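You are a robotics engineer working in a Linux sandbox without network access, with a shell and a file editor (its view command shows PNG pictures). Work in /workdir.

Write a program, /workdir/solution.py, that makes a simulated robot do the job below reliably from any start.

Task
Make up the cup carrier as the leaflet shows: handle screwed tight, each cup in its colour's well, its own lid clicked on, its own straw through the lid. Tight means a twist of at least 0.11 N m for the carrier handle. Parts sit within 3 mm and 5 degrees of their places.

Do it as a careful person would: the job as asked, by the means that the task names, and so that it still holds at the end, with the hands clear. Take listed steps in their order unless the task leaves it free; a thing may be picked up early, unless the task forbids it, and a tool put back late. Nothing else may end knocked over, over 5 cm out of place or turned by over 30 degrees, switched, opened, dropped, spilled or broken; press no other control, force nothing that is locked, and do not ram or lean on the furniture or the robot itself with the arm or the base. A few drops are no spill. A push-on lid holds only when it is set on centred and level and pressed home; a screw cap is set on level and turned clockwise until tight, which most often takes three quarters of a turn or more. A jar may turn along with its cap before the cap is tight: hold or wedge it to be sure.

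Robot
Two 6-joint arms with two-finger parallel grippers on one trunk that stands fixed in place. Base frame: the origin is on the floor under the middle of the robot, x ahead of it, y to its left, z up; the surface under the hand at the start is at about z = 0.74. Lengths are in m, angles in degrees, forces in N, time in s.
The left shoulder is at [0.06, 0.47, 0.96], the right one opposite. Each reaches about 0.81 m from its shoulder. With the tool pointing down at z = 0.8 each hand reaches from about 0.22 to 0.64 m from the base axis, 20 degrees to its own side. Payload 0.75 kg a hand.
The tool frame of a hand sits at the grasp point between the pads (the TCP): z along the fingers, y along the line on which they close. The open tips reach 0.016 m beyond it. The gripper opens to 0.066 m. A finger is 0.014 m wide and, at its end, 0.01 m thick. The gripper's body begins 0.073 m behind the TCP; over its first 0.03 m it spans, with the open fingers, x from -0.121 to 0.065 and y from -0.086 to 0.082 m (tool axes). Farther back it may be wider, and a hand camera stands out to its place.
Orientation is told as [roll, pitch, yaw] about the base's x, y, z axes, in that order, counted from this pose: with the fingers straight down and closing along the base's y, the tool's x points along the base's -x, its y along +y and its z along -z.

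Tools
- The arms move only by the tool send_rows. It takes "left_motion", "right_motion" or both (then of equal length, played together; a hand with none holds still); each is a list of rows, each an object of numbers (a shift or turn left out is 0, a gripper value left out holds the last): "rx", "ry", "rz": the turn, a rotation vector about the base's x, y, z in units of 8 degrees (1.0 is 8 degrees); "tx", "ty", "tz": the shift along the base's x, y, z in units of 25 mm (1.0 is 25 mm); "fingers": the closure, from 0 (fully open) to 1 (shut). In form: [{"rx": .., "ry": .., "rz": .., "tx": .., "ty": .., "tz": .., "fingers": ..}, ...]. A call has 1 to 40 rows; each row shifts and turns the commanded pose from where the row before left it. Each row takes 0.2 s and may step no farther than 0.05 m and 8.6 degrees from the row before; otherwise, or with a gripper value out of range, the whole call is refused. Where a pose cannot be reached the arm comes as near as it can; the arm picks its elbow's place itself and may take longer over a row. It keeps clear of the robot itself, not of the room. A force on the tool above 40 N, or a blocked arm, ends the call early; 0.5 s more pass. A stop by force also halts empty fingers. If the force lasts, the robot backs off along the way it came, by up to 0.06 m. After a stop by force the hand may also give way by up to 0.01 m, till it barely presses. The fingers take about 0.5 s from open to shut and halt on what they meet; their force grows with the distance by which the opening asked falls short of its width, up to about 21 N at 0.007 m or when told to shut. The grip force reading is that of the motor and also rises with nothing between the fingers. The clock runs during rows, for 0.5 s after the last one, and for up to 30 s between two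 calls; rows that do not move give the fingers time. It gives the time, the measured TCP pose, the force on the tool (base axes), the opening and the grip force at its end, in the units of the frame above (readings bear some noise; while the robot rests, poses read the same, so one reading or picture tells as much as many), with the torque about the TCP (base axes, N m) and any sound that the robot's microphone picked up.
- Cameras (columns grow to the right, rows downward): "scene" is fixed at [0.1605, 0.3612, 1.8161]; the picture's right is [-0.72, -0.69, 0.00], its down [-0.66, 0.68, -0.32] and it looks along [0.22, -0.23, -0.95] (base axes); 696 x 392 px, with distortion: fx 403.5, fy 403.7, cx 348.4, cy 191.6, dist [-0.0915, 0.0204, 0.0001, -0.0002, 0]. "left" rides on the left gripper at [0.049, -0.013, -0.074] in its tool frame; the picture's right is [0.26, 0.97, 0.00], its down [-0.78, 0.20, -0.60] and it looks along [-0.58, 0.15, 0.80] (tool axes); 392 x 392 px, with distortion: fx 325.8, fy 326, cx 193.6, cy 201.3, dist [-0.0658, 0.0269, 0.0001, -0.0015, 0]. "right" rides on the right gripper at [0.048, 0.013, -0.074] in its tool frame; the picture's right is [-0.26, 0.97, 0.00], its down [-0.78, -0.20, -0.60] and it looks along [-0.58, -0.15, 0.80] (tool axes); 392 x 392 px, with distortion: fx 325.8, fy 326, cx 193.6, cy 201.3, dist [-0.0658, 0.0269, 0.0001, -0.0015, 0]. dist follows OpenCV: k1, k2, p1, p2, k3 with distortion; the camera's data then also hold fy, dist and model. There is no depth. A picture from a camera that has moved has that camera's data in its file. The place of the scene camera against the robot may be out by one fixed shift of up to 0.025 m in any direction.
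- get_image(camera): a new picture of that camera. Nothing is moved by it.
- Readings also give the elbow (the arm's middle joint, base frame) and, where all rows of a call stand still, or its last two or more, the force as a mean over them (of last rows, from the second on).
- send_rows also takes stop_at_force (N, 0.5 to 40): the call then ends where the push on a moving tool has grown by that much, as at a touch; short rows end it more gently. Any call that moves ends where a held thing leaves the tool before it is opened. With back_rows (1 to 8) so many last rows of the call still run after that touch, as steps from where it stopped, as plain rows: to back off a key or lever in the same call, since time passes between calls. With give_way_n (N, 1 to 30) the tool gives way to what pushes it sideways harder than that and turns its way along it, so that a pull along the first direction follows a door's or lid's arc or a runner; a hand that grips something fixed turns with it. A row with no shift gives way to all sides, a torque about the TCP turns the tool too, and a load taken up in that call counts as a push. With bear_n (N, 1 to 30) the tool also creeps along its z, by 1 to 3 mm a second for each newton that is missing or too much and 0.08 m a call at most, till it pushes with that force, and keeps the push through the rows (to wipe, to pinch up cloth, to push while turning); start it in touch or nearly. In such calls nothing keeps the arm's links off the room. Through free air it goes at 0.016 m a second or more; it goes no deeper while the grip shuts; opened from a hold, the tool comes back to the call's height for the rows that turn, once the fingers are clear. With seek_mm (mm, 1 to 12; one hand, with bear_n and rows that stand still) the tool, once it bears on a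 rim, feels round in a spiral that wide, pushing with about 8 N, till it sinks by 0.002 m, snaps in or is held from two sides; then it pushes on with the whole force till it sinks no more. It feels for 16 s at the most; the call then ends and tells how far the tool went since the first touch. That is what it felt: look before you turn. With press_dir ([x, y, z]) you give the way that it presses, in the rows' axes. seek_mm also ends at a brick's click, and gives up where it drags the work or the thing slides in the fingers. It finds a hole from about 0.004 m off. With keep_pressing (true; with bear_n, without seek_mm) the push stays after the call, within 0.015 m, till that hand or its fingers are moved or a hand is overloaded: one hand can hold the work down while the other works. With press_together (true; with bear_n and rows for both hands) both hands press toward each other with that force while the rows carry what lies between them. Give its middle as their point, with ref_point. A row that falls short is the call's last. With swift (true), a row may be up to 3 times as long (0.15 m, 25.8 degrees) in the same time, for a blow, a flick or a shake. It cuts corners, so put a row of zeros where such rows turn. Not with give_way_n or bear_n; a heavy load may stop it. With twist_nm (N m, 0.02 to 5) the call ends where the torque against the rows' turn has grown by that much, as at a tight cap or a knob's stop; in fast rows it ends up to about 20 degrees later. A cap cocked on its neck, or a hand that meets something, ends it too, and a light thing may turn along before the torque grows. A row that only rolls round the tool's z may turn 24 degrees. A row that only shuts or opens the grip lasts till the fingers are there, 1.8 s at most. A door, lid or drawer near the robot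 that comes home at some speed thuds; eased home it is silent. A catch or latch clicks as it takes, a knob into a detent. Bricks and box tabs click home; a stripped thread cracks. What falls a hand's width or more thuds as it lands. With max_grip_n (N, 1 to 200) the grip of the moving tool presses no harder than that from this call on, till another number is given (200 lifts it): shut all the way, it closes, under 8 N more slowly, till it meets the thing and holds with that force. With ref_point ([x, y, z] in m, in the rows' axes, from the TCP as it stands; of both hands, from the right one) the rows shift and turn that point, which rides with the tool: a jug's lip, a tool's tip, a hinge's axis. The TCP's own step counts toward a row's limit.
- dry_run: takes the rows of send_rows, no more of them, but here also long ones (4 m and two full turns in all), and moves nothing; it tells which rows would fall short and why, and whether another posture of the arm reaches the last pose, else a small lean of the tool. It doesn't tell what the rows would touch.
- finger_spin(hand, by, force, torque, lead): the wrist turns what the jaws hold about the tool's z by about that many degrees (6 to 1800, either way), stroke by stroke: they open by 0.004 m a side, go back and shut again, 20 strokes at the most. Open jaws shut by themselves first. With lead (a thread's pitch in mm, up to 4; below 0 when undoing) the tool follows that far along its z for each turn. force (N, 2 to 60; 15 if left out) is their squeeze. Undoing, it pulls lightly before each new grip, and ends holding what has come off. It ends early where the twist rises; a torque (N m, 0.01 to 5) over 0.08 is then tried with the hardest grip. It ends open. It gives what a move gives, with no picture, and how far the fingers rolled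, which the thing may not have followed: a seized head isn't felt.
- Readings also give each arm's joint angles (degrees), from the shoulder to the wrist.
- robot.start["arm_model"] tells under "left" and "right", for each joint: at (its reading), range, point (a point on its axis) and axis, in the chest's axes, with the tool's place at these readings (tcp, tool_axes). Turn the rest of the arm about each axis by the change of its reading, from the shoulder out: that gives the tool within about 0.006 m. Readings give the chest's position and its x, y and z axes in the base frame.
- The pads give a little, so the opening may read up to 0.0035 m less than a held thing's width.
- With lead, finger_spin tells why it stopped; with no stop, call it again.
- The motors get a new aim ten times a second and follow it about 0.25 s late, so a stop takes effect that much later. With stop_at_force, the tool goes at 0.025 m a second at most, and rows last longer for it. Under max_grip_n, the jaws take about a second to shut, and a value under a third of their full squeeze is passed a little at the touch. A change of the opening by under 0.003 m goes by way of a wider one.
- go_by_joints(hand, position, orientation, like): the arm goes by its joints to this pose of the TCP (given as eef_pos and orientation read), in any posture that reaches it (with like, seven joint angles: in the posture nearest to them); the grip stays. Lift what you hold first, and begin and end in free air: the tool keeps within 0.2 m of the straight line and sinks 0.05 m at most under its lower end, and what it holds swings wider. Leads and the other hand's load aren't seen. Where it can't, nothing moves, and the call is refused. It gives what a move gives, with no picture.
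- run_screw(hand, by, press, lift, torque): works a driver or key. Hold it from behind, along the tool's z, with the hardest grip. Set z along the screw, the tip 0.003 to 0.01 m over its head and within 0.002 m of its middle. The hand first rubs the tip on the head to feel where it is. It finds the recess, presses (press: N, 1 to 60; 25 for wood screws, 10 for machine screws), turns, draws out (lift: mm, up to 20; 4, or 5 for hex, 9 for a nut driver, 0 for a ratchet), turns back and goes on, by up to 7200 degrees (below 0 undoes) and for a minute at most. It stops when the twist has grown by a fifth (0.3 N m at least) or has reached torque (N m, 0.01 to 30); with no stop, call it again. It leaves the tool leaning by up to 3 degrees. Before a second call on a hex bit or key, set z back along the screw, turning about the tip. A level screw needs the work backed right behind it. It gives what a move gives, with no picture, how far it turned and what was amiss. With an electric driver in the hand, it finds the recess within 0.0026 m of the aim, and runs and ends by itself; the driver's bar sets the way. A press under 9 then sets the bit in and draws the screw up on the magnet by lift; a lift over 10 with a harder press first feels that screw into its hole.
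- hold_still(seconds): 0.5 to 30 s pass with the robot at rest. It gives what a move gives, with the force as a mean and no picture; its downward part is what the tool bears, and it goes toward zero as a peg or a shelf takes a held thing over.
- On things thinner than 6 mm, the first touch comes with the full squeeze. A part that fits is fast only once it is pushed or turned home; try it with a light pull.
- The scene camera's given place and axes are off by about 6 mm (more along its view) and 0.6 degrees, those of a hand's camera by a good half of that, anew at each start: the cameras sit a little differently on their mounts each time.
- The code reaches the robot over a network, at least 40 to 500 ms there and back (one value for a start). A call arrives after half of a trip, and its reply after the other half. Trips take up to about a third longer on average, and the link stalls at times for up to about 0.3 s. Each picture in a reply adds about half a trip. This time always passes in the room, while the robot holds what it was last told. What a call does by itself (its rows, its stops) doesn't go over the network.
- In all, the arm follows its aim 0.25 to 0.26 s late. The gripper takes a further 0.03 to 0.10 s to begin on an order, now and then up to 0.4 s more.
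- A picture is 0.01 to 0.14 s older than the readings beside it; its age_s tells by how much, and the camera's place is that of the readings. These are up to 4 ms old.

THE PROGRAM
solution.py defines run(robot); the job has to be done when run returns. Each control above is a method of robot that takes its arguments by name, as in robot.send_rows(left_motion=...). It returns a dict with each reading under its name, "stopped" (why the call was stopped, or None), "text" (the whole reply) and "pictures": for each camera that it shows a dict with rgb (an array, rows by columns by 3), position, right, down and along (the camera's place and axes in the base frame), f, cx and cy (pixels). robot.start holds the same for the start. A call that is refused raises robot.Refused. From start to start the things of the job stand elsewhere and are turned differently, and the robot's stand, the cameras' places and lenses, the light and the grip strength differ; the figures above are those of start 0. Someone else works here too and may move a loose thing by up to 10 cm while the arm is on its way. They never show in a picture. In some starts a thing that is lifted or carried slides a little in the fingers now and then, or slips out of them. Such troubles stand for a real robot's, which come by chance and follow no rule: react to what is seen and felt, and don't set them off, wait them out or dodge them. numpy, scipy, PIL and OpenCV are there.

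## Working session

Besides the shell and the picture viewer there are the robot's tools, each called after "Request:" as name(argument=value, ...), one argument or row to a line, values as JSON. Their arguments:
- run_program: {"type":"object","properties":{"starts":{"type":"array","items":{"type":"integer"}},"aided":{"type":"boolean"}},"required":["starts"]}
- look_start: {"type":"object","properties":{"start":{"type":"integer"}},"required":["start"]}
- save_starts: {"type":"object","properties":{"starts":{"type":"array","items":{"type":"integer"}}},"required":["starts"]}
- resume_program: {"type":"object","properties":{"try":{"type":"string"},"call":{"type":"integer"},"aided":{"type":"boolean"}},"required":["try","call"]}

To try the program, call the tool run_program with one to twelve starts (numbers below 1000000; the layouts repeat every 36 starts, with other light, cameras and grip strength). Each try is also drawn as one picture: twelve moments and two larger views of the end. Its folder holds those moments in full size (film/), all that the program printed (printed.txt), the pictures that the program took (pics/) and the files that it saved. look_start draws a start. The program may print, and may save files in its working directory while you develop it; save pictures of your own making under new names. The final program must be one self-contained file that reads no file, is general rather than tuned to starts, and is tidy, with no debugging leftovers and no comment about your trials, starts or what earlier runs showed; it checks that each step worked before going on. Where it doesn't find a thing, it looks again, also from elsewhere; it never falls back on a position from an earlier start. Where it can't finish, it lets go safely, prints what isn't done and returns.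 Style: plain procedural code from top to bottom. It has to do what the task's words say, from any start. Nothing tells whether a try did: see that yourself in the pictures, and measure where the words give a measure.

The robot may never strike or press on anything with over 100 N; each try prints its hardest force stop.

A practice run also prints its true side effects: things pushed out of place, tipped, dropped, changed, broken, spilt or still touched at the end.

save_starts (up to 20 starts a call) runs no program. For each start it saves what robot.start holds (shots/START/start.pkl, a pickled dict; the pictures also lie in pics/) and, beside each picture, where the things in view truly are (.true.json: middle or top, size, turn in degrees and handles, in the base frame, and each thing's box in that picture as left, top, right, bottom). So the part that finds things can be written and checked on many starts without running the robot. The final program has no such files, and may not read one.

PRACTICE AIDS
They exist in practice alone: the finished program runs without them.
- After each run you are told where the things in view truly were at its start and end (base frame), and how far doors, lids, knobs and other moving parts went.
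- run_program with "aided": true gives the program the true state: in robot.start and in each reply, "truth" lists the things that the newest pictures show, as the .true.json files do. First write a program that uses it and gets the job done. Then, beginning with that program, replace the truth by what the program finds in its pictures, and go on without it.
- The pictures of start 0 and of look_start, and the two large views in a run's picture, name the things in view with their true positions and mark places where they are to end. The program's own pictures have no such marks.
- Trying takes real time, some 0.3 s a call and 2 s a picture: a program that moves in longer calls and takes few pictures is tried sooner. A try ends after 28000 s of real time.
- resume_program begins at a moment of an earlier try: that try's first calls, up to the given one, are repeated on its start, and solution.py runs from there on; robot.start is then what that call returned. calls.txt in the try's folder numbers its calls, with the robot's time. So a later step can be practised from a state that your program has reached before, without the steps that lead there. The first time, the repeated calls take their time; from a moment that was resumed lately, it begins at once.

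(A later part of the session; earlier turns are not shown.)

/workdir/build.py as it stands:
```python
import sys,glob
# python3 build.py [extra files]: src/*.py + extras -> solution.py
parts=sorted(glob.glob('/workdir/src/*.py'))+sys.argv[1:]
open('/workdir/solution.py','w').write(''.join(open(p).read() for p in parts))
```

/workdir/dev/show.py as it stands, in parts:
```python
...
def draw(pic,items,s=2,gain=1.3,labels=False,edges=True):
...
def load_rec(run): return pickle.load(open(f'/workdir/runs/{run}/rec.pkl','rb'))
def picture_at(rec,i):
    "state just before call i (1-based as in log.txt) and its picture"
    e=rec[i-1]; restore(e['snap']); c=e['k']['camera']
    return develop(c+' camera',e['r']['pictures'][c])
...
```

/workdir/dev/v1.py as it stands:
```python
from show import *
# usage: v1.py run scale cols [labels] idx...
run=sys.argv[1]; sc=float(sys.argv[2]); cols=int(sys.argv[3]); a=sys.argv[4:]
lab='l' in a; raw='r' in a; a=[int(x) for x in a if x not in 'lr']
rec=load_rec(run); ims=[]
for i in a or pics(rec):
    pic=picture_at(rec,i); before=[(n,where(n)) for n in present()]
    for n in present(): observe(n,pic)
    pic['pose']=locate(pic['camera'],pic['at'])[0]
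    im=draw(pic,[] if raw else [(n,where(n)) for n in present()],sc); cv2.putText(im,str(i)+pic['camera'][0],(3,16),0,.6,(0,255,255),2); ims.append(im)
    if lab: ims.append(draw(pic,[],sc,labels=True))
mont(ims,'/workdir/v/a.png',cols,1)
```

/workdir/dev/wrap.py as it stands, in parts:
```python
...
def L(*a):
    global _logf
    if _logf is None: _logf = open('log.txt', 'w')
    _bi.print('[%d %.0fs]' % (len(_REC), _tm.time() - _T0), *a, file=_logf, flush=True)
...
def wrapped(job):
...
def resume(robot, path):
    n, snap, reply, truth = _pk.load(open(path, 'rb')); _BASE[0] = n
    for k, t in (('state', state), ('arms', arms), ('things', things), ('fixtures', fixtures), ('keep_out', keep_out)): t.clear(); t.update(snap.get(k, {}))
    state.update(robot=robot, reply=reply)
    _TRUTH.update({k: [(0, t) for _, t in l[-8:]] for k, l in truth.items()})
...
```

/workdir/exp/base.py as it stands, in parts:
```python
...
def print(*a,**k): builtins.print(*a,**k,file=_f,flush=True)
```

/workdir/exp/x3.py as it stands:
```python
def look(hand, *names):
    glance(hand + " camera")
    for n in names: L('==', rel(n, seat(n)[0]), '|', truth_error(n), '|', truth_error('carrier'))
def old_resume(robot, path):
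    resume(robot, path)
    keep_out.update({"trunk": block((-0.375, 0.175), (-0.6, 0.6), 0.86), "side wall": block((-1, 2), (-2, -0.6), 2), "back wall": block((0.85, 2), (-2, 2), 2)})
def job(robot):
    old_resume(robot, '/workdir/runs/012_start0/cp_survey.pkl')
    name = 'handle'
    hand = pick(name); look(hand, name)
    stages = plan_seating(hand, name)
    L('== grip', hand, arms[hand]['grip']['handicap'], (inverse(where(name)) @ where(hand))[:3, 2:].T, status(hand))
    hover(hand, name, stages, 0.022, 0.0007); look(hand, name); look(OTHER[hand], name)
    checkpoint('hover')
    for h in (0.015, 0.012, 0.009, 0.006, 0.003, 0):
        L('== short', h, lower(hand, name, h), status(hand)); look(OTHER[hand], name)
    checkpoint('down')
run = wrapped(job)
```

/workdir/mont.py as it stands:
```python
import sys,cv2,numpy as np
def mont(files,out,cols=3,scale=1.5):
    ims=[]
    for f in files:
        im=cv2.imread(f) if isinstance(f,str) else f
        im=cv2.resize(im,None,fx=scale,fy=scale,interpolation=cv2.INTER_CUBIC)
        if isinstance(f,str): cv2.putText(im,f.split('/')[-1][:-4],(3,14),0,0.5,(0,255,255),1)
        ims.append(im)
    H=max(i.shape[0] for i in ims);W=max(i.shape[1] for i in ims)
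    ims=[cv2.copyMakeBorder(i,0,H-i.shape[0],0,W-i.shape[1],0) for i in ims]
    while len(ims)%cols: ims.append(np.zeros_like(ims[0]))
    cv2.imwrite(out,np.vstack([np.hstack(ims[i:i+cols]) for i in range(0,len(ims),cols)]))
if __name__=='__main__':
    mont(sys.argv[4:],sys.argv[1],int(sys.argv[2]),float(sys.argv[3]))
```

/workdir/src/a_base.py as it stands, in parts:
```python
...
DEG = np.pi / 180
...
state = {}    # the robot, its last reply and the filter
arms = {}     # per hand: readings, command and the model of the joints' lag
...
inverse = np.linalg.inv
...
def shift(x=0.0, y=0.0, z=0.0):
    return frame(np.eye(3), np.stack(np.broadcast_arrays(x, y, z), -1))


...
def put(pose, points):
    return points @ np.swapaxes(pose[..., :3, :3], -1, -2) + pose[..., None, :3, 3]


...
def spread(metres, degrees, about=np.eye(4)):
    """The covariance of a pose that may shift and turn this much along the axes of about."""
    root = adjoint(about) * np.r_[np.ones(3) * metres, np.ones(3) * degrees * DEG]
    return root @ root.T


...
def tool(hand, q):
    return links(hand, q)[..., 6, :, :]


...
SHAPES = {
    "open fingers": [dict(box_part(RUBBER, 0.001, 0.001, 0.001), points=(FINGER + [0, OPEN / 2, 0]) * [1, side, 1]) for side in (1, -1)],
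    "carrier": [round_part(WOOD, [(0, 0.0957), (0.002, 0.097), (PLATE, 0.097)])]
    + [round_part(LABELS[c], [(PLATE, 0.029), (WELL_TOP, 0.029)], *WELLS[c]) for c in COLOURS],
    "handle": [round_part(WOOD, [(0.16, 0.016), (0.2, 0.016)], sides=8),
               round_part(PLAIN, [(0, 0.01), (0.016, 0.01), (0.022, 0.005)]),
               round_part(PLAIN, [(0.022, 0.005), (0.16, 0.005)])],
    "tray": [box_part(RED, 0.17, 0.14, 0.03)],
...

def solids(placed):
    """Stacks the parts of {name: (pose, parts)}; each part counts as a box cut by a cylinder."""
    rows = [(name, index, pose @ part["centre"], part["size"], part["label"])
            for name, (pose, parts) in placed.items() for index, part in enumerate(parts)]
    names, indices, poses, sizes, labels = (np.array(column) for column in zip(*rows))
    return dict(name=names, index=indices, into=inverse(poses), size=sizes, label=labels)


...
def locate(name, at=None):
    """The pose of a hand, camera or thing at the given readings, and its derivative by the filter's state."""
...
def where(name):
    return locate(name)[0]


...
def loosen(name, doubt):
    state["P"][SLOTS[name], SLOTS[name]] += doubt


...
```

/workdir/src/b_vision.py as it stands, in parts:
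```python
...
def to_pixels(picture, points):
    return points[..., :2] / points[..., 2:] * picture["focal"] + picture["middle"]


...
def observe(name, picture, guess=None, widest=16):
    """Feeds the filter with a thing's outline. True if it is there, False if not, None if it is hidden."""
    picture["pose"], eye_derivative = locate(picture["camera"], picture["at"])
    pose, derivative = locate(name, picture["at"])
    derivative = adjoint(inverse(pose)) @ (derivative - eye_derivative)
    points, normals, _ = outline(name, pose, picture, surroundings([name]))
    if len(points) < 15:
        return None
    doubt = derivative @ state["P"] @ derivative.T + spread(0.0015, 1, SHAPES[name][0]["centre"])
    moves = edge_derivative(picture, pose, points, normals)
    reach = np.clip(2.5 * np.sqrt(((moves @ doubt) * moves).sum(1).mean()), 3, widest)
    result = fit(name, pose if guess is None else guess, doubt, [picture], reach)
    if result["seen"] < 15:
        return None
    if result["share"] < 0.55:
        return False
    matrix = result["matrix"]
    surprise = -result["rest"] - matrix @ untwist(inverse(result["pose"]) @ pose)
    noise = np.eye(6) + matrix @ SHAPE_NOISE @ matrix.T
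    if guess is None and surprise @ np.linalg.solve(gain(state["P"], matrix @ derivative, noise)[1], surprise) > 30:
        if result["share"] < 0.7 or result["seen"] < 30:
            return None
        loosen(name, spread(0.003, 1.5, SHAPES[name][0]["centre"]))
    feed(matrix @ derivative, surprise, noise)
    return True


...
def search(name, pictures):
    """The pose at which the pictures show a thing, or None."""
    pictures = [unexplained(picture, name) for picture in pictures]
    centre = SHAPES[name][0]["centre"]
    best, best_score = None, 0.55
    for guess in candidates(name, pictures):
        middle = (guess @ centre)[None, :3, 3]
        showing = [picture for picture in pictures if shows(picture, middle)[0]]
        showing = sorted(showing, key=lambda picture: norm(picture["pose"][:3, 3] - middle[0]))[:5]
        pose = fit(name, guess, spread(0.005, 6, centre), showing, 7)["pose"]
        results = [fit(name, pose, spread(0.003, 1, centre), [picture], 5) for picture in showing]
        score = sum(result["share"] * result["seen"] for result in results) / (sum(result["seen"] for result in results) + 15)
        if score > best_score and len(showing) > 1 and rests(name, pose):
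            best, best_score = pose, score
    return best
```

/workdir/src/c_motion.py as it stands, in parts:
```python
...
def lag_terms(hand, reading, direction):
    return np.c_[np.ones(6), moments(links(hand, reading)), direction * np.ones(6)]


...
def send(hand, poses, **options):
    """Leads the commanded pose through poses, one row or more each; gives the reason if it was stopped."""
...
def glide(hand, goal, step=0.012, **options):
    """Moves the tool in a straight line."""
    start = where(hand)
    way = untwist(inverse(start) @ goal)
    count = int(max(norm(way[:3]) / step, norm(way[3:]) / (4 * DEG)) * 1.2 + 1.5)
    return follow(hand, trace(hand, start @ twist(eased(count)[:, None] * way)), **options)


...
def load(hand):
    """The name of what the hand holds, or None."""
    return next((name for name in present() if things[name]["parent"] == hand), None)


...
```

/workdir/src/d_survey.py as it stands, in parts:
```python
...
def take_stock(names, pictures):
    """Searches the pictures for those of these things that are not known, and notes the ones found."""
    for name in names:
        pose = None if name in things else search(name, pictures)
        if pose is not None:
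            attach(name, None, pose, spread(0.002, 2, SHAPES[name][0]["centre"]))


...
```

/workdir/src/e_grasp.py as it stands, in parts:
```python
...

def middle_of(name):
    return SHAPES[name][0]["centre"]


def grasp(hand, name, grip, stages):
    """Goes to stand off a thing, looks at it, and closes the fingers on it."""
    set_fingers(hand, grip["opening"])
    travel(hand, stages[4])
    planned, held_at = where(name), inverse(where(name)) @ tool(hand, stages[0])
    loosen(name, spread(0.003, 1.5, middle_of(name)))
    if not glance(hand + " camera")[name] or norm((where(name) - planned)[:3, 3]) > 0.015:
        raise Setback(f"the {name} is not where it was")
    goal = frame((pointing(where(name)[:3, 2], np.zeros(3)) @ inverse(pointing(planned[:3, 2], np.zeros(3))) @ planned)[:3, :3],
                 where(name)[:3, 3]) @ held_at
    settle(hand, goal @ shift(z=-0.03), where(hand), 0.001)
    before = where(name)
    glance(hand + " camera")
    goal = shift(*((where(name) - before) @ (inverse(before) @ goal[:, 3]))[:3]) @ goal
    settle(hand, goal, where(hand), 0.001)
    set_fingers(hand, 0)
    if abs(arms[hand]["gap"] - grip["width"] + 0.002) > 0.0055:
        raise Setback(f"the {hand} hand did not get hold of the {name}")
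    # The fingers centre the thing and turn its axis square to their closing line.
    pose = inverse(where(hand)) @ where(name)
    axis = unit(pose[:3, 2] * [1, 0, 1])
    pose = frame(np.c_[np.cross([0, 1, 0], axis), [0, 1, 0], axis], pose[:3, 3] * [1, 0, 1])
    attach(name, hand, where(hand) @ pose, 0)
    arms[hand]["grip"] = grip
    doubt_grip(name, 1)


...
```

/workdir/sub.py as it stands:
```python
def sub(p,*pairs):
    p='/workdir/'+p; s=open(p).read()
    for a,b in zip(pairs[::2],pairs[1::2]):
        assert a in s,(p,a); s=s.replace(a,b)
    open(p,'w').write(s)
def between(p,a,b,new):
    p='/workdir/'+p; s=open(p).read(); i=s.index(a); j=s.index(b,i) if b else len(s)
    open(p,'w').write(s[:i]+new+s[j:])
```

View /workdir/v/a.png

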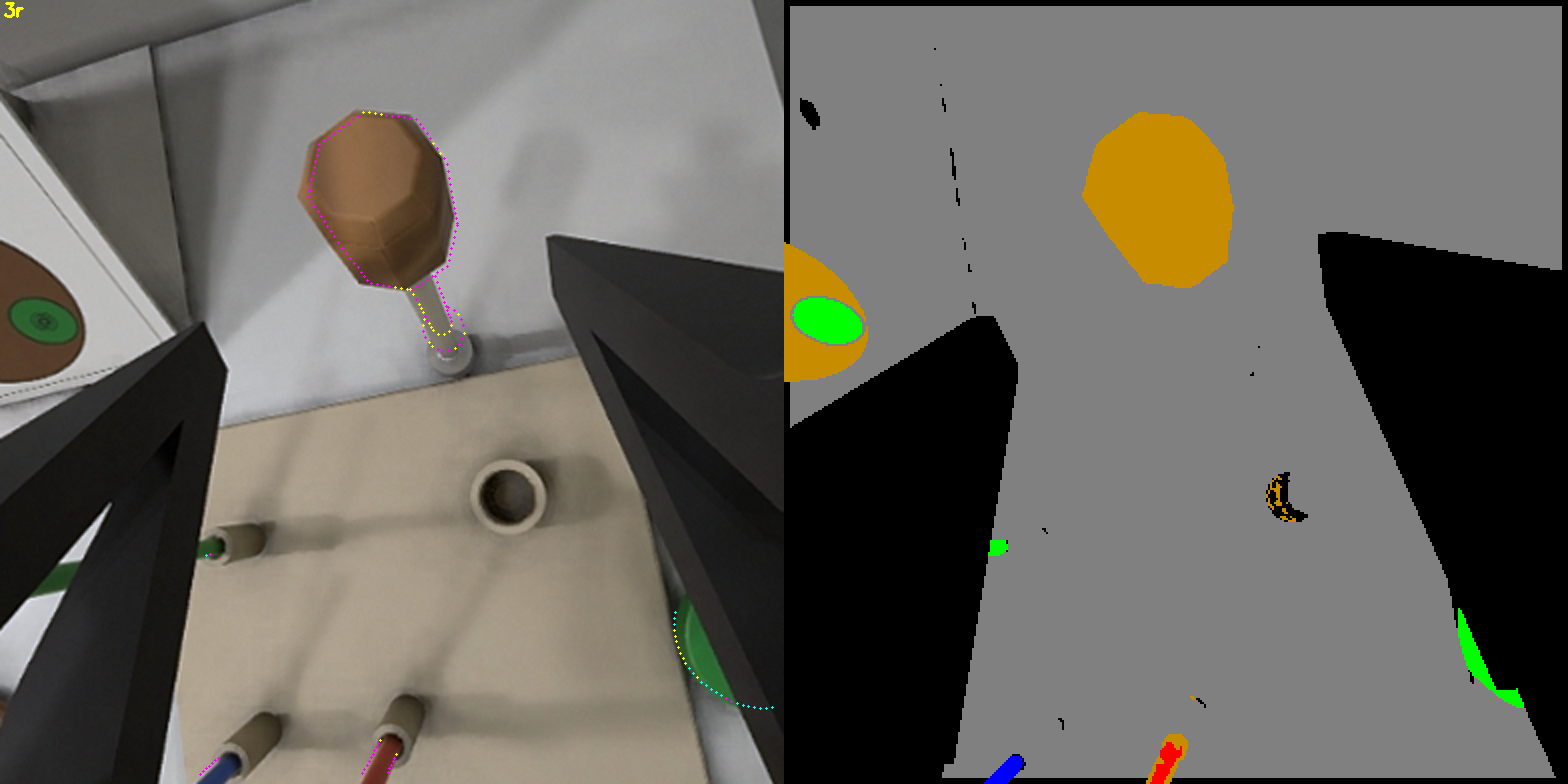

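```bash
cd /workdir/dev && cat > t30.py <<'E'
from show import *
rec=load_rec('013_start0'); pic=picture_at(rec,3)
T=where('handle'); print(T.round(4))
im=draw(pic,[],6,gain=1.8)
cv2.imwrite('/workdir/v/a.png',im[260:1200,800:1550])
E
python3 t30.py
```

```text
[[ 0.9603 -0.2787 -0.0078  0.6045]
 [ 0.2787  0.9604  0.0018 -0.1815]
 [ 0.007  -0.004   1.      0.739 ]
 [ 0.      0.      0.      1.    ]]
```

View /workdir/v/a.png

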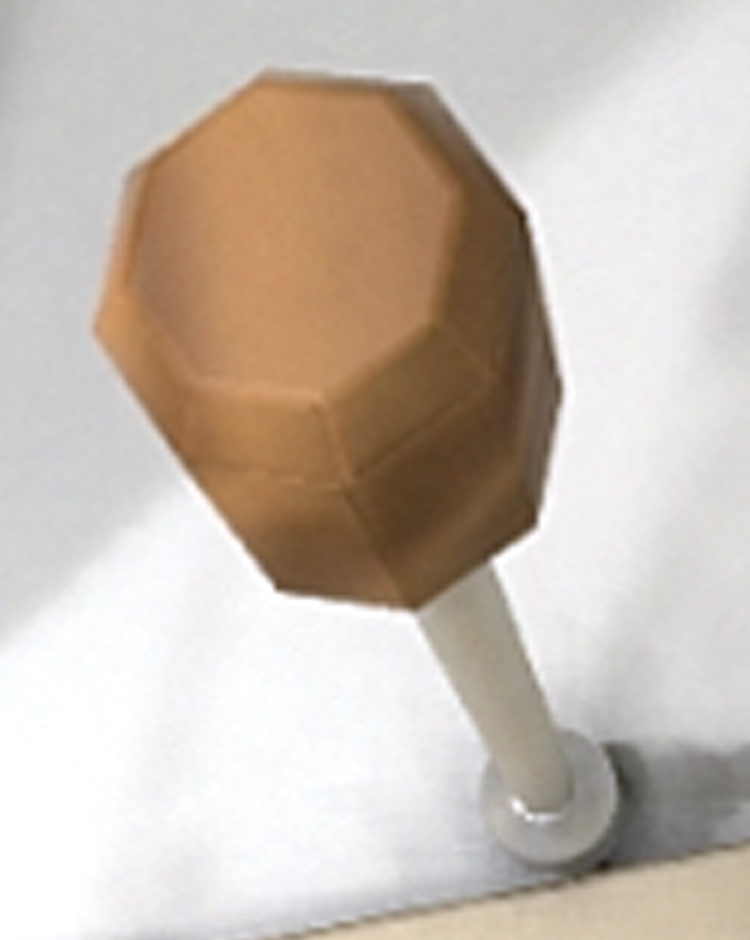

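```bash
cd /workdir/dev && cat > t31.py <<'E'
from show import *
from scipy.optimize import least_squares
rec=load_rec('013_start0'); pic=picture_at(rec,3)
top={0:(462,195),1:(437,322),2:(320,400),3:(188,385),4:(122,288)}
mid={-1:(430,85),0:(527,215),1:(495,378),2:(350,482),3:(185,465),4:(95,328),5:(125,180)}
bot={0:(562,392),1:(537,523),2:(417,608),3:(278,588)}
def px(p): return (np.array(p)+[800,260]+.5)/6-.5
def res(p):
    x,y,z,yaw,rt,r,hm,hb,rb=p; out=[]
    for ring,R,h in((top,rt,.2),(mid,r,hm),(bot,rb,hb)):
        for k,uv in ring.items():
            a=yaw-k*np.pi/4; P=np.array([[x+R*np.cos(a),y+R*np.sin(a),z+h]])
            out+=list(to_pixels(pic,put(inverse(pic['pose']),P))[0]-px(uv))
    out+=list(to_pixels(pic,put(inverse(pic['pose']),np.array([[x,y,z+.003]])))[0]-px((549,803)))
    out+=[(z-.74)/.001]
    return np.array(out)
best=min((least_squares(res,[.6045,-.18,.74,a,.013,.017,.194,.16,.017],x_scale=[.001]*3+[.05]+[.001]*5) for a in np.arange(0,6.3,.8)),key=lambda r:r.cost)
print(best.x.round(4),best.fun.round(1))
E
python3 t31.py; python3 - <<'E'
import json
for t in json.load(open('/workdir/shots/0/pics/000_scene.true.json'))[:20] if isinstance(json.load(open('/workdir/shots/0/pics/000_scene.true.json')),list) else json.load(open('/workdir/shots/0/pics/000_scene.true.json')).items():
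    if 'handle' in str(t)[:60]: print(t)
E
```

```text
[ 0.6035 -0.1809  0.7397  1.595  -0.0124 -0.0164  0.1946  0.1643 -0.0162] [-0.  -0.8 -0.3 -0.3  0.4  0.3  0.7  0.3  0.  -0.3 -0.   0.3 -0.1 -0.3
 -0.3  0.3 -0.3  0.3 -0.4 -0.4 -0.2  1.   0.7 -0.9 -0.1 -0.6 -0.4  0.4
 -0.1  0.2  0.3  0.3  0.6  0.8 -0.3]
```

```bash
cd /workdir && cat > /tmp/p3.py <<'E'
import sys; sys.path.insert(0,'/workdir')
from sub import *
sub('src/a_base.py','[(0.16, 0.016), (0.2, 0.016)], sides=8)','[(0.16, 0.0122), (0.165, 0.0162), (0.195, 0.0162), (0.2, 0.0122)], sides=8)',
'''def solids(placed):''','''def wobble(name, metres, degrees):
    """The covariance of a thing that may have moved about its middle; the knob's facets may face any way."""
    return spread(metres, np.array([degrees, degrees, 15 if name == "handle" else degrees]), SHAPES[name][0]["centre"])


def solids(placed):''')
sub('src/b_vision.py','spread(0.0015, 1, SHAPES[name][0]["centre"])','wobble(name, 0.0015, 1)','spread(0.003, 1.5, SHAPES[name][0]["centre"])','wobble(name, 0.003, 1.5)',
'spread(0.005, 6, centre)','wobble(name, 0.005, 6)','spread(0.003, 1, centre)','wobble(name, 0.003, 1)')
sub('src/d_survey.py','spread(0.002, 2, SHAPES[name][0]["centre"])','wobble(name, 0.002, 2)')
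sub('src/e_grasp.py','spread(0.003, 1.5, middle_of(name))','wobble(name, 0.003, 1.5)','''def middle_of(name):
    return SHAPES[name][0]["centre"]


''','')
E
python3 /tmp/p3.py; python3 build.py; cd dev; cat > t32.py <<'E'
from show import *
rec=load_rec('013_start0'); pic=picture_at(rec,3)
loosen('handle',wobble('handle',.003,1.5)); print(observe('handle',pic)); T=where('handle'); print(T.round(4))
pic['pose']=locate(pic['camera'],pic['at'])[0]
im=draw(pic,[('handle',T)],6,gain=1.8)
cv2.imwrite('/workdir/v/a.png',im[260:1200,800:1550])
E
python3 t32.py
```

```text
True
[[ 9.098e-01 -4.150e-01 -1.110e-02  6.048e-01]
 [ 4.150e-01  9.098e-01 -2.000e-04 -1.810e-01]
 [ 1.020e-02 -4.400e-03  9.999e-01  7.409e-01]
 [ 0.000e+00  0.000e+00  0.000e+00  1.000e+00]]
```

View /workdir/v/a.png

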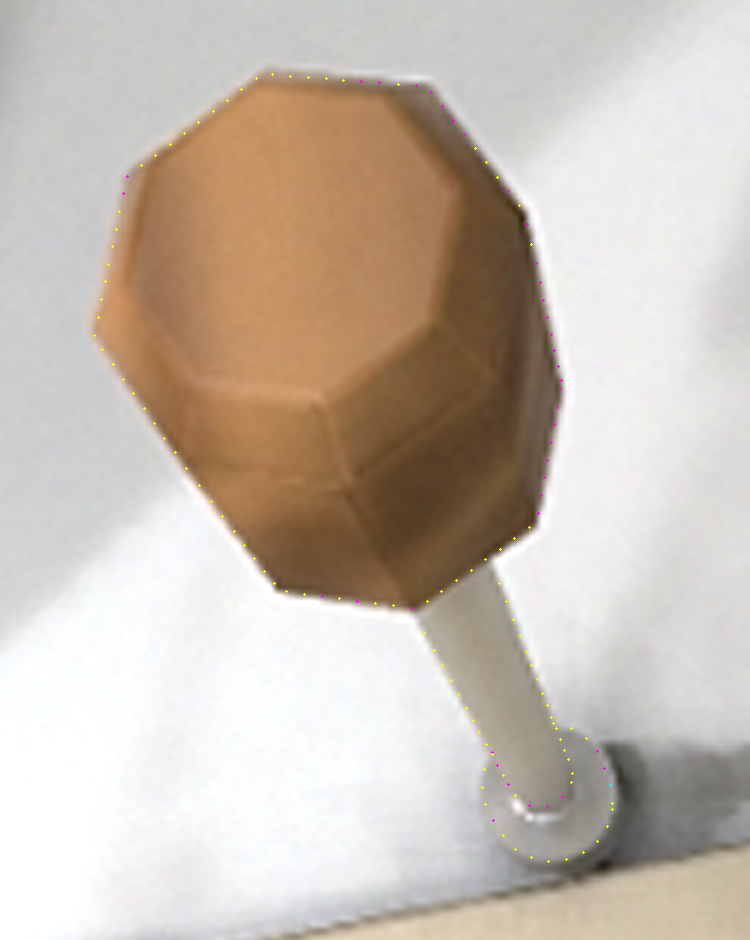

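```bash
cd /workdir && python3 - <<'E'
from sub import *
sub('src/a_base.py','[(0.022, 0.005), (0.16, 0.005)]','[(0.015, 0.005), (0.163, 0.005)]')
E
python3 build.py dev/wrap.py exp/x3.py
```

```text
(no output)
```

Request:
resume_program(
  try="012_start0",
  call=72,
  aided=true,
)

```text
start 0: the program ran to its end; ended at 355 s after 47 calls; force stops 0; side effects: carrier handle is still touched; picture: runs/014_start0/film.png
truly, at the start (base frame, m): cup carrier middle [0.381, 0.134, 0.763], turned -100.0 degrees; juice cup middle [0.411, 0.566, 0.799], turned 2.0 degrees; cup straw middle [0.435, -0.13, 0.835], turned -90.0 degrees; juice cup middle [0.402, 0.413, 0.807], turned -179.0 degrees; cup straw middle [0.525, -0.065, 0.835], turned -90.0 degrees; juice cup middle [0.584, 0.463, 0.807], turned -105.0 degrees; cup straw middle [0.435, -0.06, 0.835], turned -90.0 degrees; carrier handle middle [0.597, -0.181, 0.84], turned 1.0 degrees; cup lid middle [0.32, 0.324, 0.759], turned 33.0 degrees; cup lid middle [0.45, -0.285, 0.755], turned 115.0 degrees; cup lid middle [0.334, -0.248, 0.759], turned -80.0 degrees; lid board middle [0.425, -0.135, 0.764], turned -90.0 degrees; cup board middle [0.425, 0.395, 0.744], turned -90.0 degrees; carrier leaflet middle [0.716, 0.167, 0.873], turned -89.0 degrees
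truly, at the end (base frame, m): cup carrier middle [0.381, 0.134, 0.763], turned -101.0 degrees; juice cup middle [0.411, 0.566, 0.799], turned 2.0 degrees; cup straw middle [0.435, -0.13, 0.835], turned -90.0 degrees; cup straw middle [0.525, -0.065, 0.835], turned -90.0 degrees; juice cup middle [0.584, 0.463, 0.807], turned -105.0 degrees; cup straw middle [0.435, -0.06, 0.835], turned -90.0 degrees; carrier handle middle [0.381, 0.134, 0.858], turned 78.0 degrees; cup lid middle [0.32, 0.324, 0.759], turned 33.0 degrees; cup lid middle [0.45, -0.285, 0.755], turned 115.0 degrees; cup lid middle [0.334, -0.248, 0.759], turned -80.0 degrees; carrier leaflet middle [0.716, 0.167, 0.873], turned -89.0 degrees; cup board middle [0.425, 0.395, 0.744], turned -90.0 degrees; lid board middle [0.425, -0.135, 0.764], turned -90.0 degrees
```

```bash
cd /workdir && grep -v "obs .* \(red\|green\|blue\|tray\)" runs/014_start0/log.txt | cut -c1-200 | head -80
```

```text
[1 2s] ARMPRESS 42 N
[1 2s]   fingers 0.055999999999999994 right gap 55.8 grip 0.1 F [-1.9, 0.0, 1.3] T [0.01, 0.17, 0.0]
[2 6s]   move right 29 err [1.23 0.2  1.16] dq [-0.08  0.06 -0.27  0.08 -0.02  0.2 ] q [  39.   22.   88.  -44.   40. -114.] F [0.3, -1.1, -0.6]
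[3 7s]     obs right handle True 0.65/103 [ 601.7 -180.9  841. ] err [4.7 0.1 1. ] tilt 0.8/0 yaw 1.0 age 0
[4 9s]   move right 5 err [0.28 0.03 0.28] dq [-0.13 -0.12  0.17  0.22 -0.46 -0.21] q [  37.   28.   83.  -41.   38. -118.] F [0.7, 2.1, 0.9]
[5 11s]     obs right handle False 0.41/115 [ 601.7 -180.9  841. ] err [4.7 0.1 1. ] tilt 0.8/0 yaw 1.0 age 0
[6 12s]   move right 4 err [-0.16  0.56  1.4 ] dq [ 0.02 -0.14 -0.02  0.19 -0.03 -0.28] q [  36.   33.   79.  -42.   37. -119.] F [-1.7, -0.7, 0.5]
[7 13s]   move right 1 err [-0.13  0.58  0.  ] dq [ 0.02 -0.02  0.07 -0.   -0.18  0.11] q [  36.   33.   79.  -42.   37. -118.] F [-1.4, -0.4, -0.3]
[8 15s]   fingers 0 right gap 31.1 grip 21.3 F [1.4, 0.5, 0.4] T [0.11, 0.06, 0.01]
[9 17s]   move right 4 err [-0.94  0.99 -6.3 ] dq [ 0.1   0.47  0.25 -0.08 -0.27  0.32] q [  36.   31.   77.  -38.   40. -122.] F [4.7, 4.1, -2.5]
[10 18s]     obs right handle False 0.22/79 [ 600.2 -179.5  864.6] err [4.2 0.5 0.6] tilt 1.1/1 yaw 1.0 age 0
[10 18s] == handle in carrier: [272.5 264.9  23. ] tilt 1.2 | [ 600.2 -179.5  864.6] err [4.2 0.5 0.6] tilt 1.1/1 yaw 1.0 age 0 | [385.5 135.1 764. ] err [4.5 1.1 1. ] tilt 0.1/0 yaw -100.0 age 0
[10 18s] == grip right 0.2 [[-0.71  0.   -0.71]
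 [ 0.    0.    0.18]] right gap 31.1 grip 21.1 F [4.7, 4.1, -2.5] T [0.04, 0.01, 0.08]
[12 31s]   move right 50 err [-2.01 -0.83 -2.47] dq [ 0.06 -0.18  0.68  0.25 -0.1   0.06] q [ 57.  44.  52.  23.  44. 147.] F [-4.6, -7.0, -4.5]
[13 32s]     obs right carrier True 0.86/133 [386.7 134.  764.3] err [ 5.7 -0.   1.3] tilt 0.2/0 yaw -100.0 age 0
[13 32s]     obs right handle True 0.90/40 [382.5 134.9 882.6] err [3.5 0.9 0.6] tilt 0.5/1 yaw 79.0 age 0
[14 40s]   move left 13 err [ 1.15 -0.94 -0.91] dq [ 0.    0.1   0.06 -0.15 -0.51  0.04] q [-31.   8. 109. -24.  70.  17.] F [0.3, 0.6, -2.3]
[15 41s]     obs left  carrier True 0.88/341 [386.2 134.7 764.9] err [5.2 0.7 1.9] tilt 0.1/0 yaw -100.0 age 0
[15 42s]     obs left  handle True 0.80/64 [383.5 136.2 888.5] err [4.5 1.2 5.5] tilt 0.9/1 yaw 79.0 age 0
[16 48s]   move left 11 err [1.27 1.14 1.94] dq [ 0.36  0.02 -0.37 -0.38  0.35  0.13] q [-23.  35.  67. -12. 102.  78.] F [-3.5, 1.4, -0.2]
[17 50s]     obs left  carrier True 0.85/309 [385.5 134.9 764.5] err [4.5 0.9 1.5] tilt 0.2/0 yaw -100.0 age 0
[18 60s]   move left 28 err [-2.88 -0.01 -1.89] dq [-0.13 -0.28  0.77  0.21 -0.19  0.05] q [-13.  37.  75. -60.  87. -87.] F [-0.7, -0.5, -0.2]
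[19 61s]     obs left  carrier True 0.83/325 [385.3 135.4 765.6] err [4.3 1.4 2.6] tilt 1.1/0 yaw -100.0 age 0
[19 61s]     obs left  handle True 0.73/43 [382.2 134.4 890. ] err [ 2.2 -0.6  7. ] tilt 2.1/1 yaw 79.0 age 0
[20 63s]   move right 2 err [ 1.59 -1.04 -3.25] dq [-0.16  0.2   0.19  0.09 -0.18 -0.35] q [ 57.  42.  58.  25.  37. 143.] F [6.1, 9.3, 0.7]
[21 65s]   move right 1 err [ 0.48 -0.67 -3.31] dq [-0.02  0.18  0.16 -0.19 -0.1  -0.05] q [ 58.  42.  58.  24.  37. 143.] F [4.3, 4.9, -2.0]
[22 67s]   move right 1 err [-0.08  0.98  1.43] dq [-0.02  0.16 -0.53  0.2   0.38 -0.12] q [ 58.  42.  57.  25.  38. 143.] F [2.0, 3.7, -1.3]
[23 68s]   move right 1 err [-0.65 -1.4  -4.81] dq [ 0.    0.06  0.59 -0.   -0.17  0.06] q [ 58.  42.  59.  25.  37. 143.] F [1.8, 2.6, -3.3]
[24 70s]     obs right carrier True 0.83/130 [385.8 135.4 764.9] err [4.8 1.4 1.9] tilt 0.9/0 yaw -100.0 age 0
[24 70s]     obs right handle True 0.82/40 [383.3 133.8 869.3] err [4.3 1.8 2.3] tilt 2.1/2 yaw 79.0 age 0
[25 72s]   move right 2 err [-0.51 -0.13  2.78] dq [ 0.03 -0.27  0.02 -0.07  0.11  0.11] q [ 58.  43.  54.  23.  42. 146.] F [-1.0, 0.9, -0.3]
[26 74s]   move right 1 err [-0.17  0.46 -1.2 ] dq [ 0.03  0.24 -0.28 -0.05  0.2  -0.1 ] q [ 58.  44.  54.  23.  42. 146.] F [6.1, 7.5, -0.1]
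[27 76s]   move right 1 err [ 0.12 -0.67 -3.74] dq [-0.02  0.18  0.24 -0.07 -0.09 -0.22] q [ 58.  44.  54.  23.  42. 146.] F [7.0, 8.6, -1.7]
[28 77s]   move right 1 err [ 0.   -0.35  2.31] dq [-0.02 -0.15 -0.18 -0.15  0.33  0.18] q [ 58.  43.  54.  22.  42. 146.] F [-4.5, -6.1, -4.2]
[29 79s]     obs right carrier True 0.82/127 [385.6 135.  764.7] err [4.6 1.  1.7] tilt 0.8/0 yaw -100.0 age 0
[29 79s]     obs right handle True 0.96/42 [383.8 134.9 879.4] err [3.8 0.9 1.4] tilt 1.0/1 yaw 79.0 age 0
[30 81s]   move right 1 err [-1.05  0.68 -0.82] dq [ 0.05  0.24 -0.36  0.12  0.41 -0.08] q [ 58.  44.  53.  23.  42. 146.] F [-2.5, -1.5, -2.6]
[31 83s]   move right 1 err [1.8  0.5  0.56] dq [-0.15  0.22 -0.37  0.29 -0.03 -0.29] q [ 57.  44.  53.  23.  42. 146.] F [-2.1, -1.7, -2.7]
[32 84s]   move right 1 err [ 2.23 -0.89 -1.6 ] dq [-0.11  0.04  0.22 -0.33 -0.41  0.07] q [ 57.  44.  54.  22.  41. 146.] F [-2.7, -4.0, -3.9]
[33 86s]   move right 1 err [1.37 1.1  4.98] dq [ 0.05 -0.13 -0.47 -0.46 -0.13  0.68] q [ 58.  43.  53.  22.  42. 147.] F [-0.8, -2.7, -2.2]
[34 88s]     obs right carrier True 0.82/102 [385.7 135.  764.9] err [4.7 1.  1.9] tilt 0.8/0 yaw -100.0 age 0
[34 88s]     obs right handle True 0.87/43 [385.7 137.1 882.3] err [3.7 1.1 2.3] tilt 1.2/1 yaw 79.0 age 0
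[34 88s] == handle in carrier: [-3.   1.6 40.4] tilt 0.6 | [385.6 137.1 882.3] err [3.6 1.1 2.3] tilt 1.2/1 yaw 79.0 age 0 | [385.7 135.  764.9] err [4.7 1.  1.9] tilt 0.8/0 yaw -100.0 age 0
[35 90s]     obs left  carrier True 0.80/336 [385.7 135.  764.9] err [4.7 1.  1.9] tilt 0.9/0 yaw -100.0 age 0
[35 90s] == handle in carrier: [-3.   1.7 40.4] tilt 0.5 | [385.6 137.1 882.4] err [3.6 1.1 2.4] tilt 1.2/1 yaw 79.0 age 0 | [385.7 135.  764.9] err [4.7 1.  1.9] tilt 0.9/0 yaw -100.0 age 0
[35 90s] CHECKPOINT hover call 107
[36 92s]   move right 3 err [-0.06 -0.07 -0.16] dq [ 0.   -0.11  0.31  0.16 -0.33 -0.28] q [ 58.  44.  55.  23.  40. 146.] F [5.9, 8.8, -0.1]
[36 92s] == short 0.015 -0.00014440618211029876 right gap 31.1 grip 21.3 F [5.9, 8.8, -0.1] T [-0.16, 0.2, 0.13]
[37 94s]     obs left  carrier True 0.80/337 [385.7 135.  764.9] err [4.7 1.  1.9] tilt 0.9/0 yaw -100.0 age 0
[37 94s] == handle in carrier: [-0.4  0.3 28.4] tilt 0.2 | [384.3 135.3 870.3] err [4.3 1.3 2.3] tilt 1.0/1 yaw 79.0 age 0 | [385.7 135.  764.9] err [4.7 1.  1.9] tilt 0.9/0 yaw -100.0 age 0
[38 96s]   move right 2 err [-0.31  0.19  2.03] dq [ 0.04 -0.18  0.02 -0.03 -0.02 -0.1 ] q [ 58.  44.  55.  23.  40. 146.] F [-2.8, -4.8, -3.6]
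[38 96s] == short 0.012 0.002045287710571452 right gap 31.1 grip 20.9 F [-2.8, -4.8, -3.6] T [0.22, -0.09, -0.11]
[39 97s]     obs left  carrier True 0.83/333 [385.7 135.  765. ] err [4.7 1.  2. ] tilt 0.9/0 yaw -100.0 age 0
[39 97s] == handle in carrier: [-0.6  0.2 27.6] tilt 0.2 | [384.1 135.5 869.5] err [4.1 1.5 2.5] tilt 1.1/1 yaw 79.0 age 0 | [385.7 135.  765. ] err [4.7 1.  2. ] tilt 0.9/0 yaw -100.0 age 0
[40 100s]   move right 2 err [ 0.29 -0.21  2.99] dq [ 0.04 -0.29  0.03 -0.37 -0.04  0.51] q [ 58.  44.  55.  23.  40. 146.] F [5.6, 7.7, 0.0]
[40 100s] == short 0.009 0.002997490410649015 right gap 31.1 grip 20.9 F [5.6, 7.7, 0.0] T [-0.18, 0.17, 0.07]
[41 101s]     obs left  carrier True 0.82/336 [385.7 135.  765. ] err [4.7 1.  2. ] tilt 0.9/0 yaw -100.0 age 0
[41 101s] == handle in carrier: [-0.3  0.7 25.5] tilt 0.2 | [384.6 135.1 867.5] err [4.6 1.1 0.5] tilt 1.0/1 yaw 79.0 age 2 | [385.7 135.  765. ] err [4.7 1.  2. ] tilt 0.9/0 yaw -100.0 age 0
[42 104s]   move right 2 err [-1.06 -0.17  0.45] dq [-0.01 -0.28  0.57  0.69 -0.39 -1.04] q [ 58.  44.  56.  24.  39. 144.] F [2.0, 4.5, -0.9]
[42 104s] == short 0.006 0.000490023405369305 right gap 31.1 grip 21.4 F [2.0, 4.5, -0.9] T [-0.12, 0.02, 0.05]
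[43 105s]     obs left  carrier True 0.82/340 [385.7 135.  765. ] err [4.7 1.  2. ] tilt 0.9/0 yaw -100.0 age 0
[43 105s] == handle in carrier: [-0.6 -0.5 20. ] tilt 0.3 | [383.4 135.3 861.9] err [3.4 1.3 1.9] tilt 1.1/1 yaw 79.0 age 0 | [385.7 135.  765. ] err [4.7 1.  2. ] tilt 0.9/0 yaw -100.0 age 0
[44 108s]   move right 2 err [ 1.43 -0.77  1.63] dq [-0.13 -0.25  0.3   0.17 -0.35  0.25] q [ 57.  44.  56.  24.  38. 145.] F [-5.8, -7.1, -3.8]
[44 108s] == short 0.003 0.0016252716940594629 right gap 31.1 grip 21.1 F [-5.8, -7.1, -3.8] T [0.32, -0.26, -0.16]
[45 110s]     obs left  carrier True 0.82/339 [386.1 134.5 765.2] err [5.1 0.5 2.2] tilt 1.0/0 yaw -101.0 age 0
[45 110s]     obs left  handle True 0.61/38 [385.2 134.8 861.5] err [4.2 0.8 3.5] tilt 0.9/0 yaw 79.0 age 0
[45 110s] == handle in carrier: [-0.7  0.5 19.7] tilt 0.3 | [385.2 134.8 861.5] err [4.2 0.8 3.5] tilt 0.9/0 yaw 79.0 age 0 | [386.1 134.7 764.8] err [5.1 0.7 1.8] tilt 1.0/0 yaw -101.0 age 0
[46 112s]   move right 2 err [1.66 1.13 6.37] dq [-0.09 -0.23 -0.45  0.17 -0.05  0.25] q [ 57.  44.  56.  24.  38. 145.] F [1.2, 1.6, 3.1]
[46 112s] == short 0 0.00640330856155058 right gap 31.1 grip 21.2 F [1.2, 1.6, 3.1] T [0.18, -0.12, -0.17]
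[47 113s]     obs left  carrier True 0.80/337 [386.2 134.8 765. ] err [5.2 0.8 2. ] tilt 1.0/0 yaw -101.0 age 0
[47 113s] == handle in carrier: [-3.6  1.4 19.8] tilt 0.9 | [386.3 136.8 861.7] err [5.3 2.8 3.7] tilt 1.3/0 yaw 78.0 age 0 | [386.2 134.8 765. ] err [5.2 0.8 2. ] tilt 1.0/0 yaw -101.0 age 0
[47 113s] CHECKPOINT down call 119
[47 113s]    carrier None [386.2 134.8 765. ] err [5.2 0.8 2. ] tilt 1.0/0 yaw -101.0 age 0
[47 113s]    handle right [386.3 136.8 861.7] err [5.3 2.8 3.7] tilt 1.3/0 yaw 78.0 age 0
[47 113s]    tray None [488.4 716.7 757.2] err [3.4 6.7 2.2] tilt 0.6/0 yaw -90.0 age 47
[47 113s]    red cup None [414.3 571.3 798.7] err [ 3.3  5.3 -0.3] tilt 0.4/0 yaw 2.0 age 0
[47 113s]    red lid None [322.8 328.1 763.9] err [2.8 4.1 4.9] tilt 11.8/0 yaw 33.0 age 0
[47 113s]    red straw None [ 440.3 -129.9  835.4] err [5.3 0.1 0.4] tilt 0.6/0 yaw -90.0 age 0
[47 113s]    green cup None [405.6 416.8 806.8] err [ 3.6  3.8 -0.2] tilt 0.6/0 yaw -179.0 age 0
```

```bash
cd /workdir && python3 build.py; cd dev && python3 v1.py 014_start0 1.5 3 5 10 13 15 19 45
```

```text
(no output)
```

View /workdir/v/a.png

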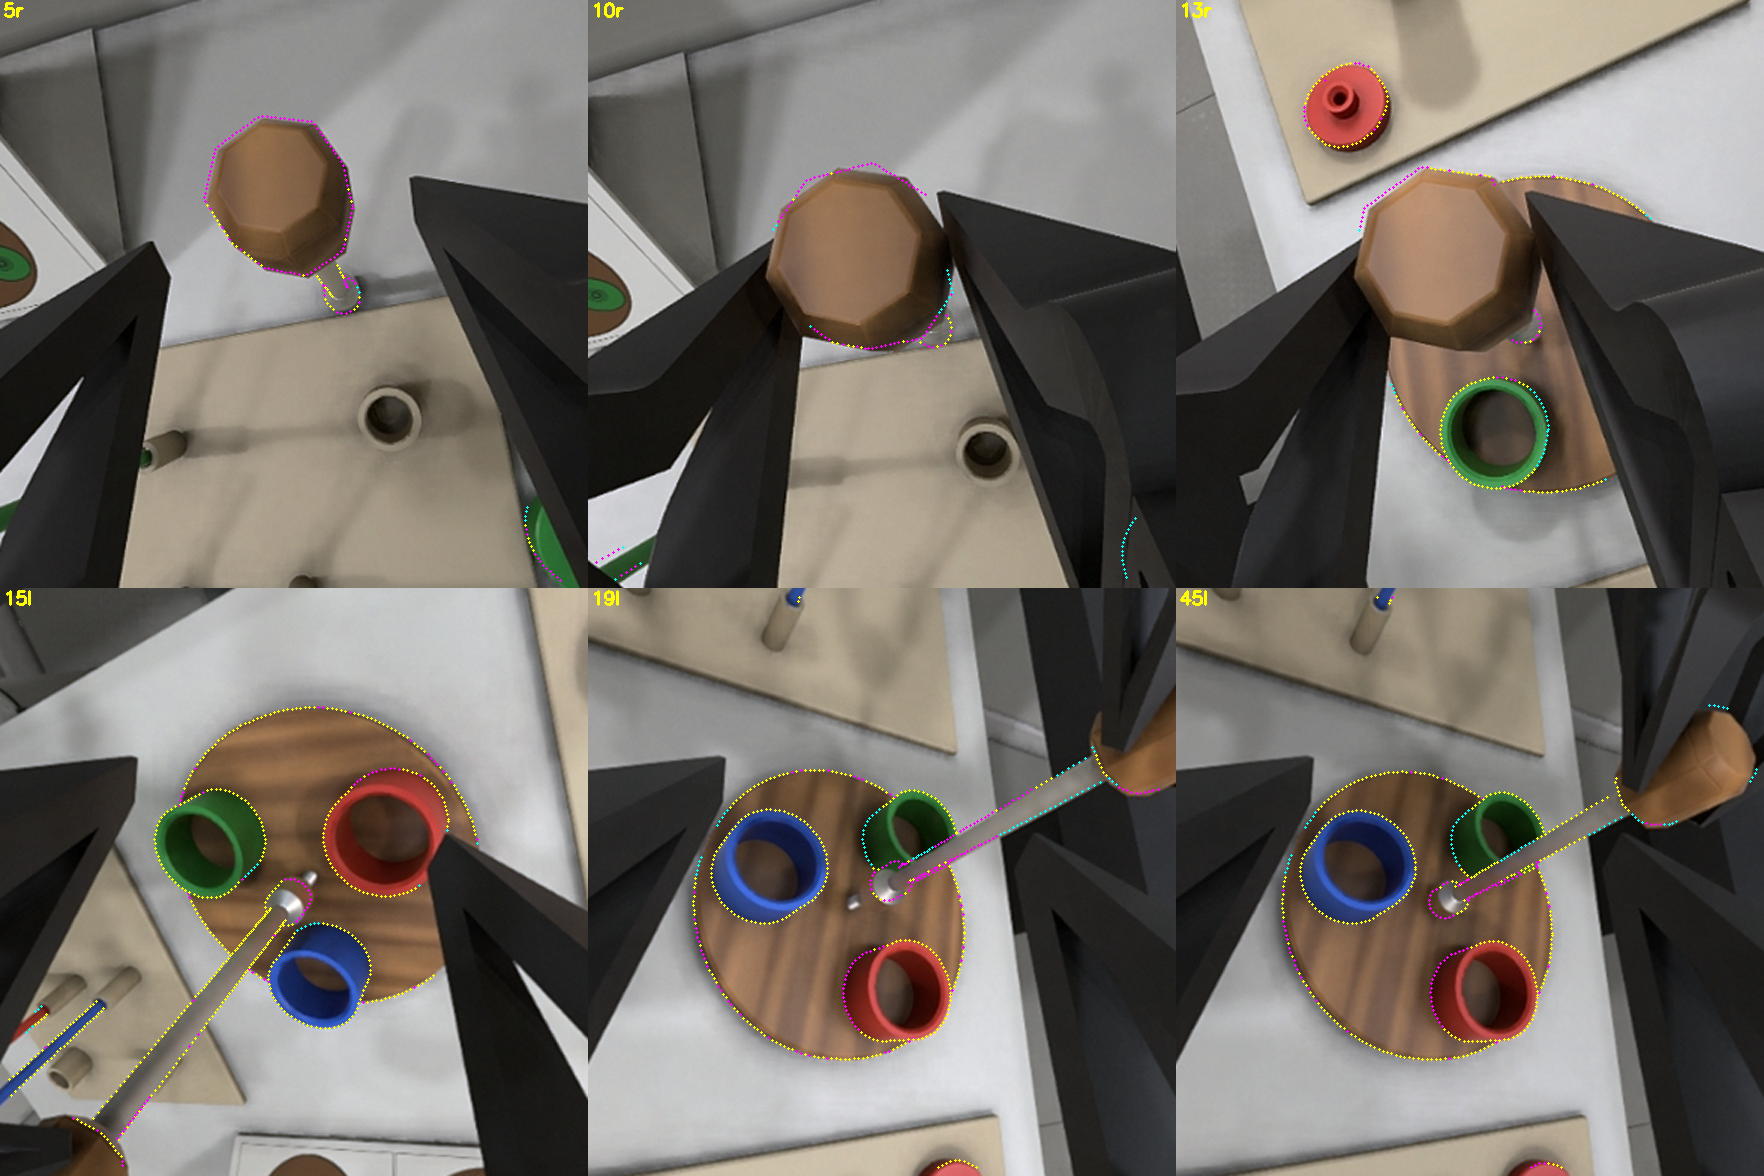

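```bash
cd /workdir && cat > exp/x4.py <<'E'
def job(robot):
    resume(robot, '/workdir/runs/014_start0/cp_hover.pkl')
    hand = 'right'
    glide(hand, shift(z=0.025) @ where(hand))
    q0 = arms[hand]['reading'].copy(); c0 = q0 + (arms[hand]['lag'] * lag_terms(hand, q0, 0)).sum(1)
    L('lag', arms[hand]['lag'].T / DEG, (c0 - q0) / DEG)
    amp = np.array([0.5, 1.3, 1.0, 0.7, 0.8, 0.5]) * DEG * [1, 1, -1, 1, 1, 1]
    wave = np.r_[np.arange(1, 9), 8, 8, np.arange(7, -9, -1), -8, -8, np.arange(-7, 9), np.arange(7, -1, -1)] / 8
    out = []
    for w in wave:
        send(hand, [tool(hand, c0 + w * amp)])
        out.append(np.r_[w * amp, arms[hand]['reading'] - q0] / DEG)
        L('W', out[-1][:6], out[-1][6:], state['reply']['time_s'])
run = wrapped(job)
E
python3 build.py dev/wrap.py exp/x4.py
```

```text
(no output)
```

Request:
resume_program(
  try="014_start0",
  call=107,
)

```text
start 0: the program ran to its end; ended at 400 s after 53 calls; force stops 0; side effects: carrier handle is still touched; picture: runs/015_start0/film.png
truly, at the start (base frame, m): cup carrier middle [0.381, 0.134, 0.763], turned -100.0 degrees; juice cup middle [0.411, 0.566, 0.799], turned 2.0 degrees; cup straw middle [0.435, -0.13, 0.835], turned -90.0 degrees; juice cup middle [0.402, 0.413, 0.807], turned -179.0 degrees; cup straw middle [0.525, -0.065, 0.835], turned -90.0 degrees; juice cup middle [0.584, 0.463, 0.807], turned -105.0 degrees; cup straw middle [0.435, -0.06, 0.835], turned -90.0 degrees; carrier handle middle [0.597, -0.181, 0.84], turned 1.0 degrees; cup lid middle [0.32, 0.324, 0.759], turned 33.0 degrees; cup lid middle [0.45, -0.285, 0.755], turned 115.0 degrees; cup lid middle [0.334, -0.248, 0.759], turned -80.0 degrees; lid board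 middle [0.425, -0.135, 0.764], turned -90.0 degrees; cup board middle [0.425, 0.395, 0.744], turned -90.0 degrees; carrier leaflet middle [0.716, 0.167, 0.873], turned -89.0 degrees
truly, at the end (base frame, m): cup carrier middle [0.381, 0.134, 0.763], turned -100.0 degrees; juice cup middle [0.411, 0.566, 0.799], turned 2.0 degrees; juice cup middle [0.402, 0.413, 0.807], turned -179.0 degrees; cup straw middle [0.525, -0.065, 0.835], turned -90.0 degrees; juice cup middle [0.584, 0.463, 0.807], turned -105.0 degrees; cup straw middle [0.435, -0.06, 0.835], turned -90.0 degrees; carrier handle middle [0.38, 0.138, 0.895], turned 79.0 degrees; cup lid middle [0.32, 0.324, 0.759], turned 33.0 degrees; cup lid middle [0.45, -0.285, 0.755], turned 115.0 degrees; cup lid middle [0.334, -0.248, 0.759], turned -80.0 degrees; carrier leaflet middle [0.716, 0.167, 0.873], turned -89.0 degrees; cup board middle [0.425, 0.395, 0.744], turned -90.0 degrees; lid board middle [0.425, -0.135, 0.764], turned -90.0 degrees
```

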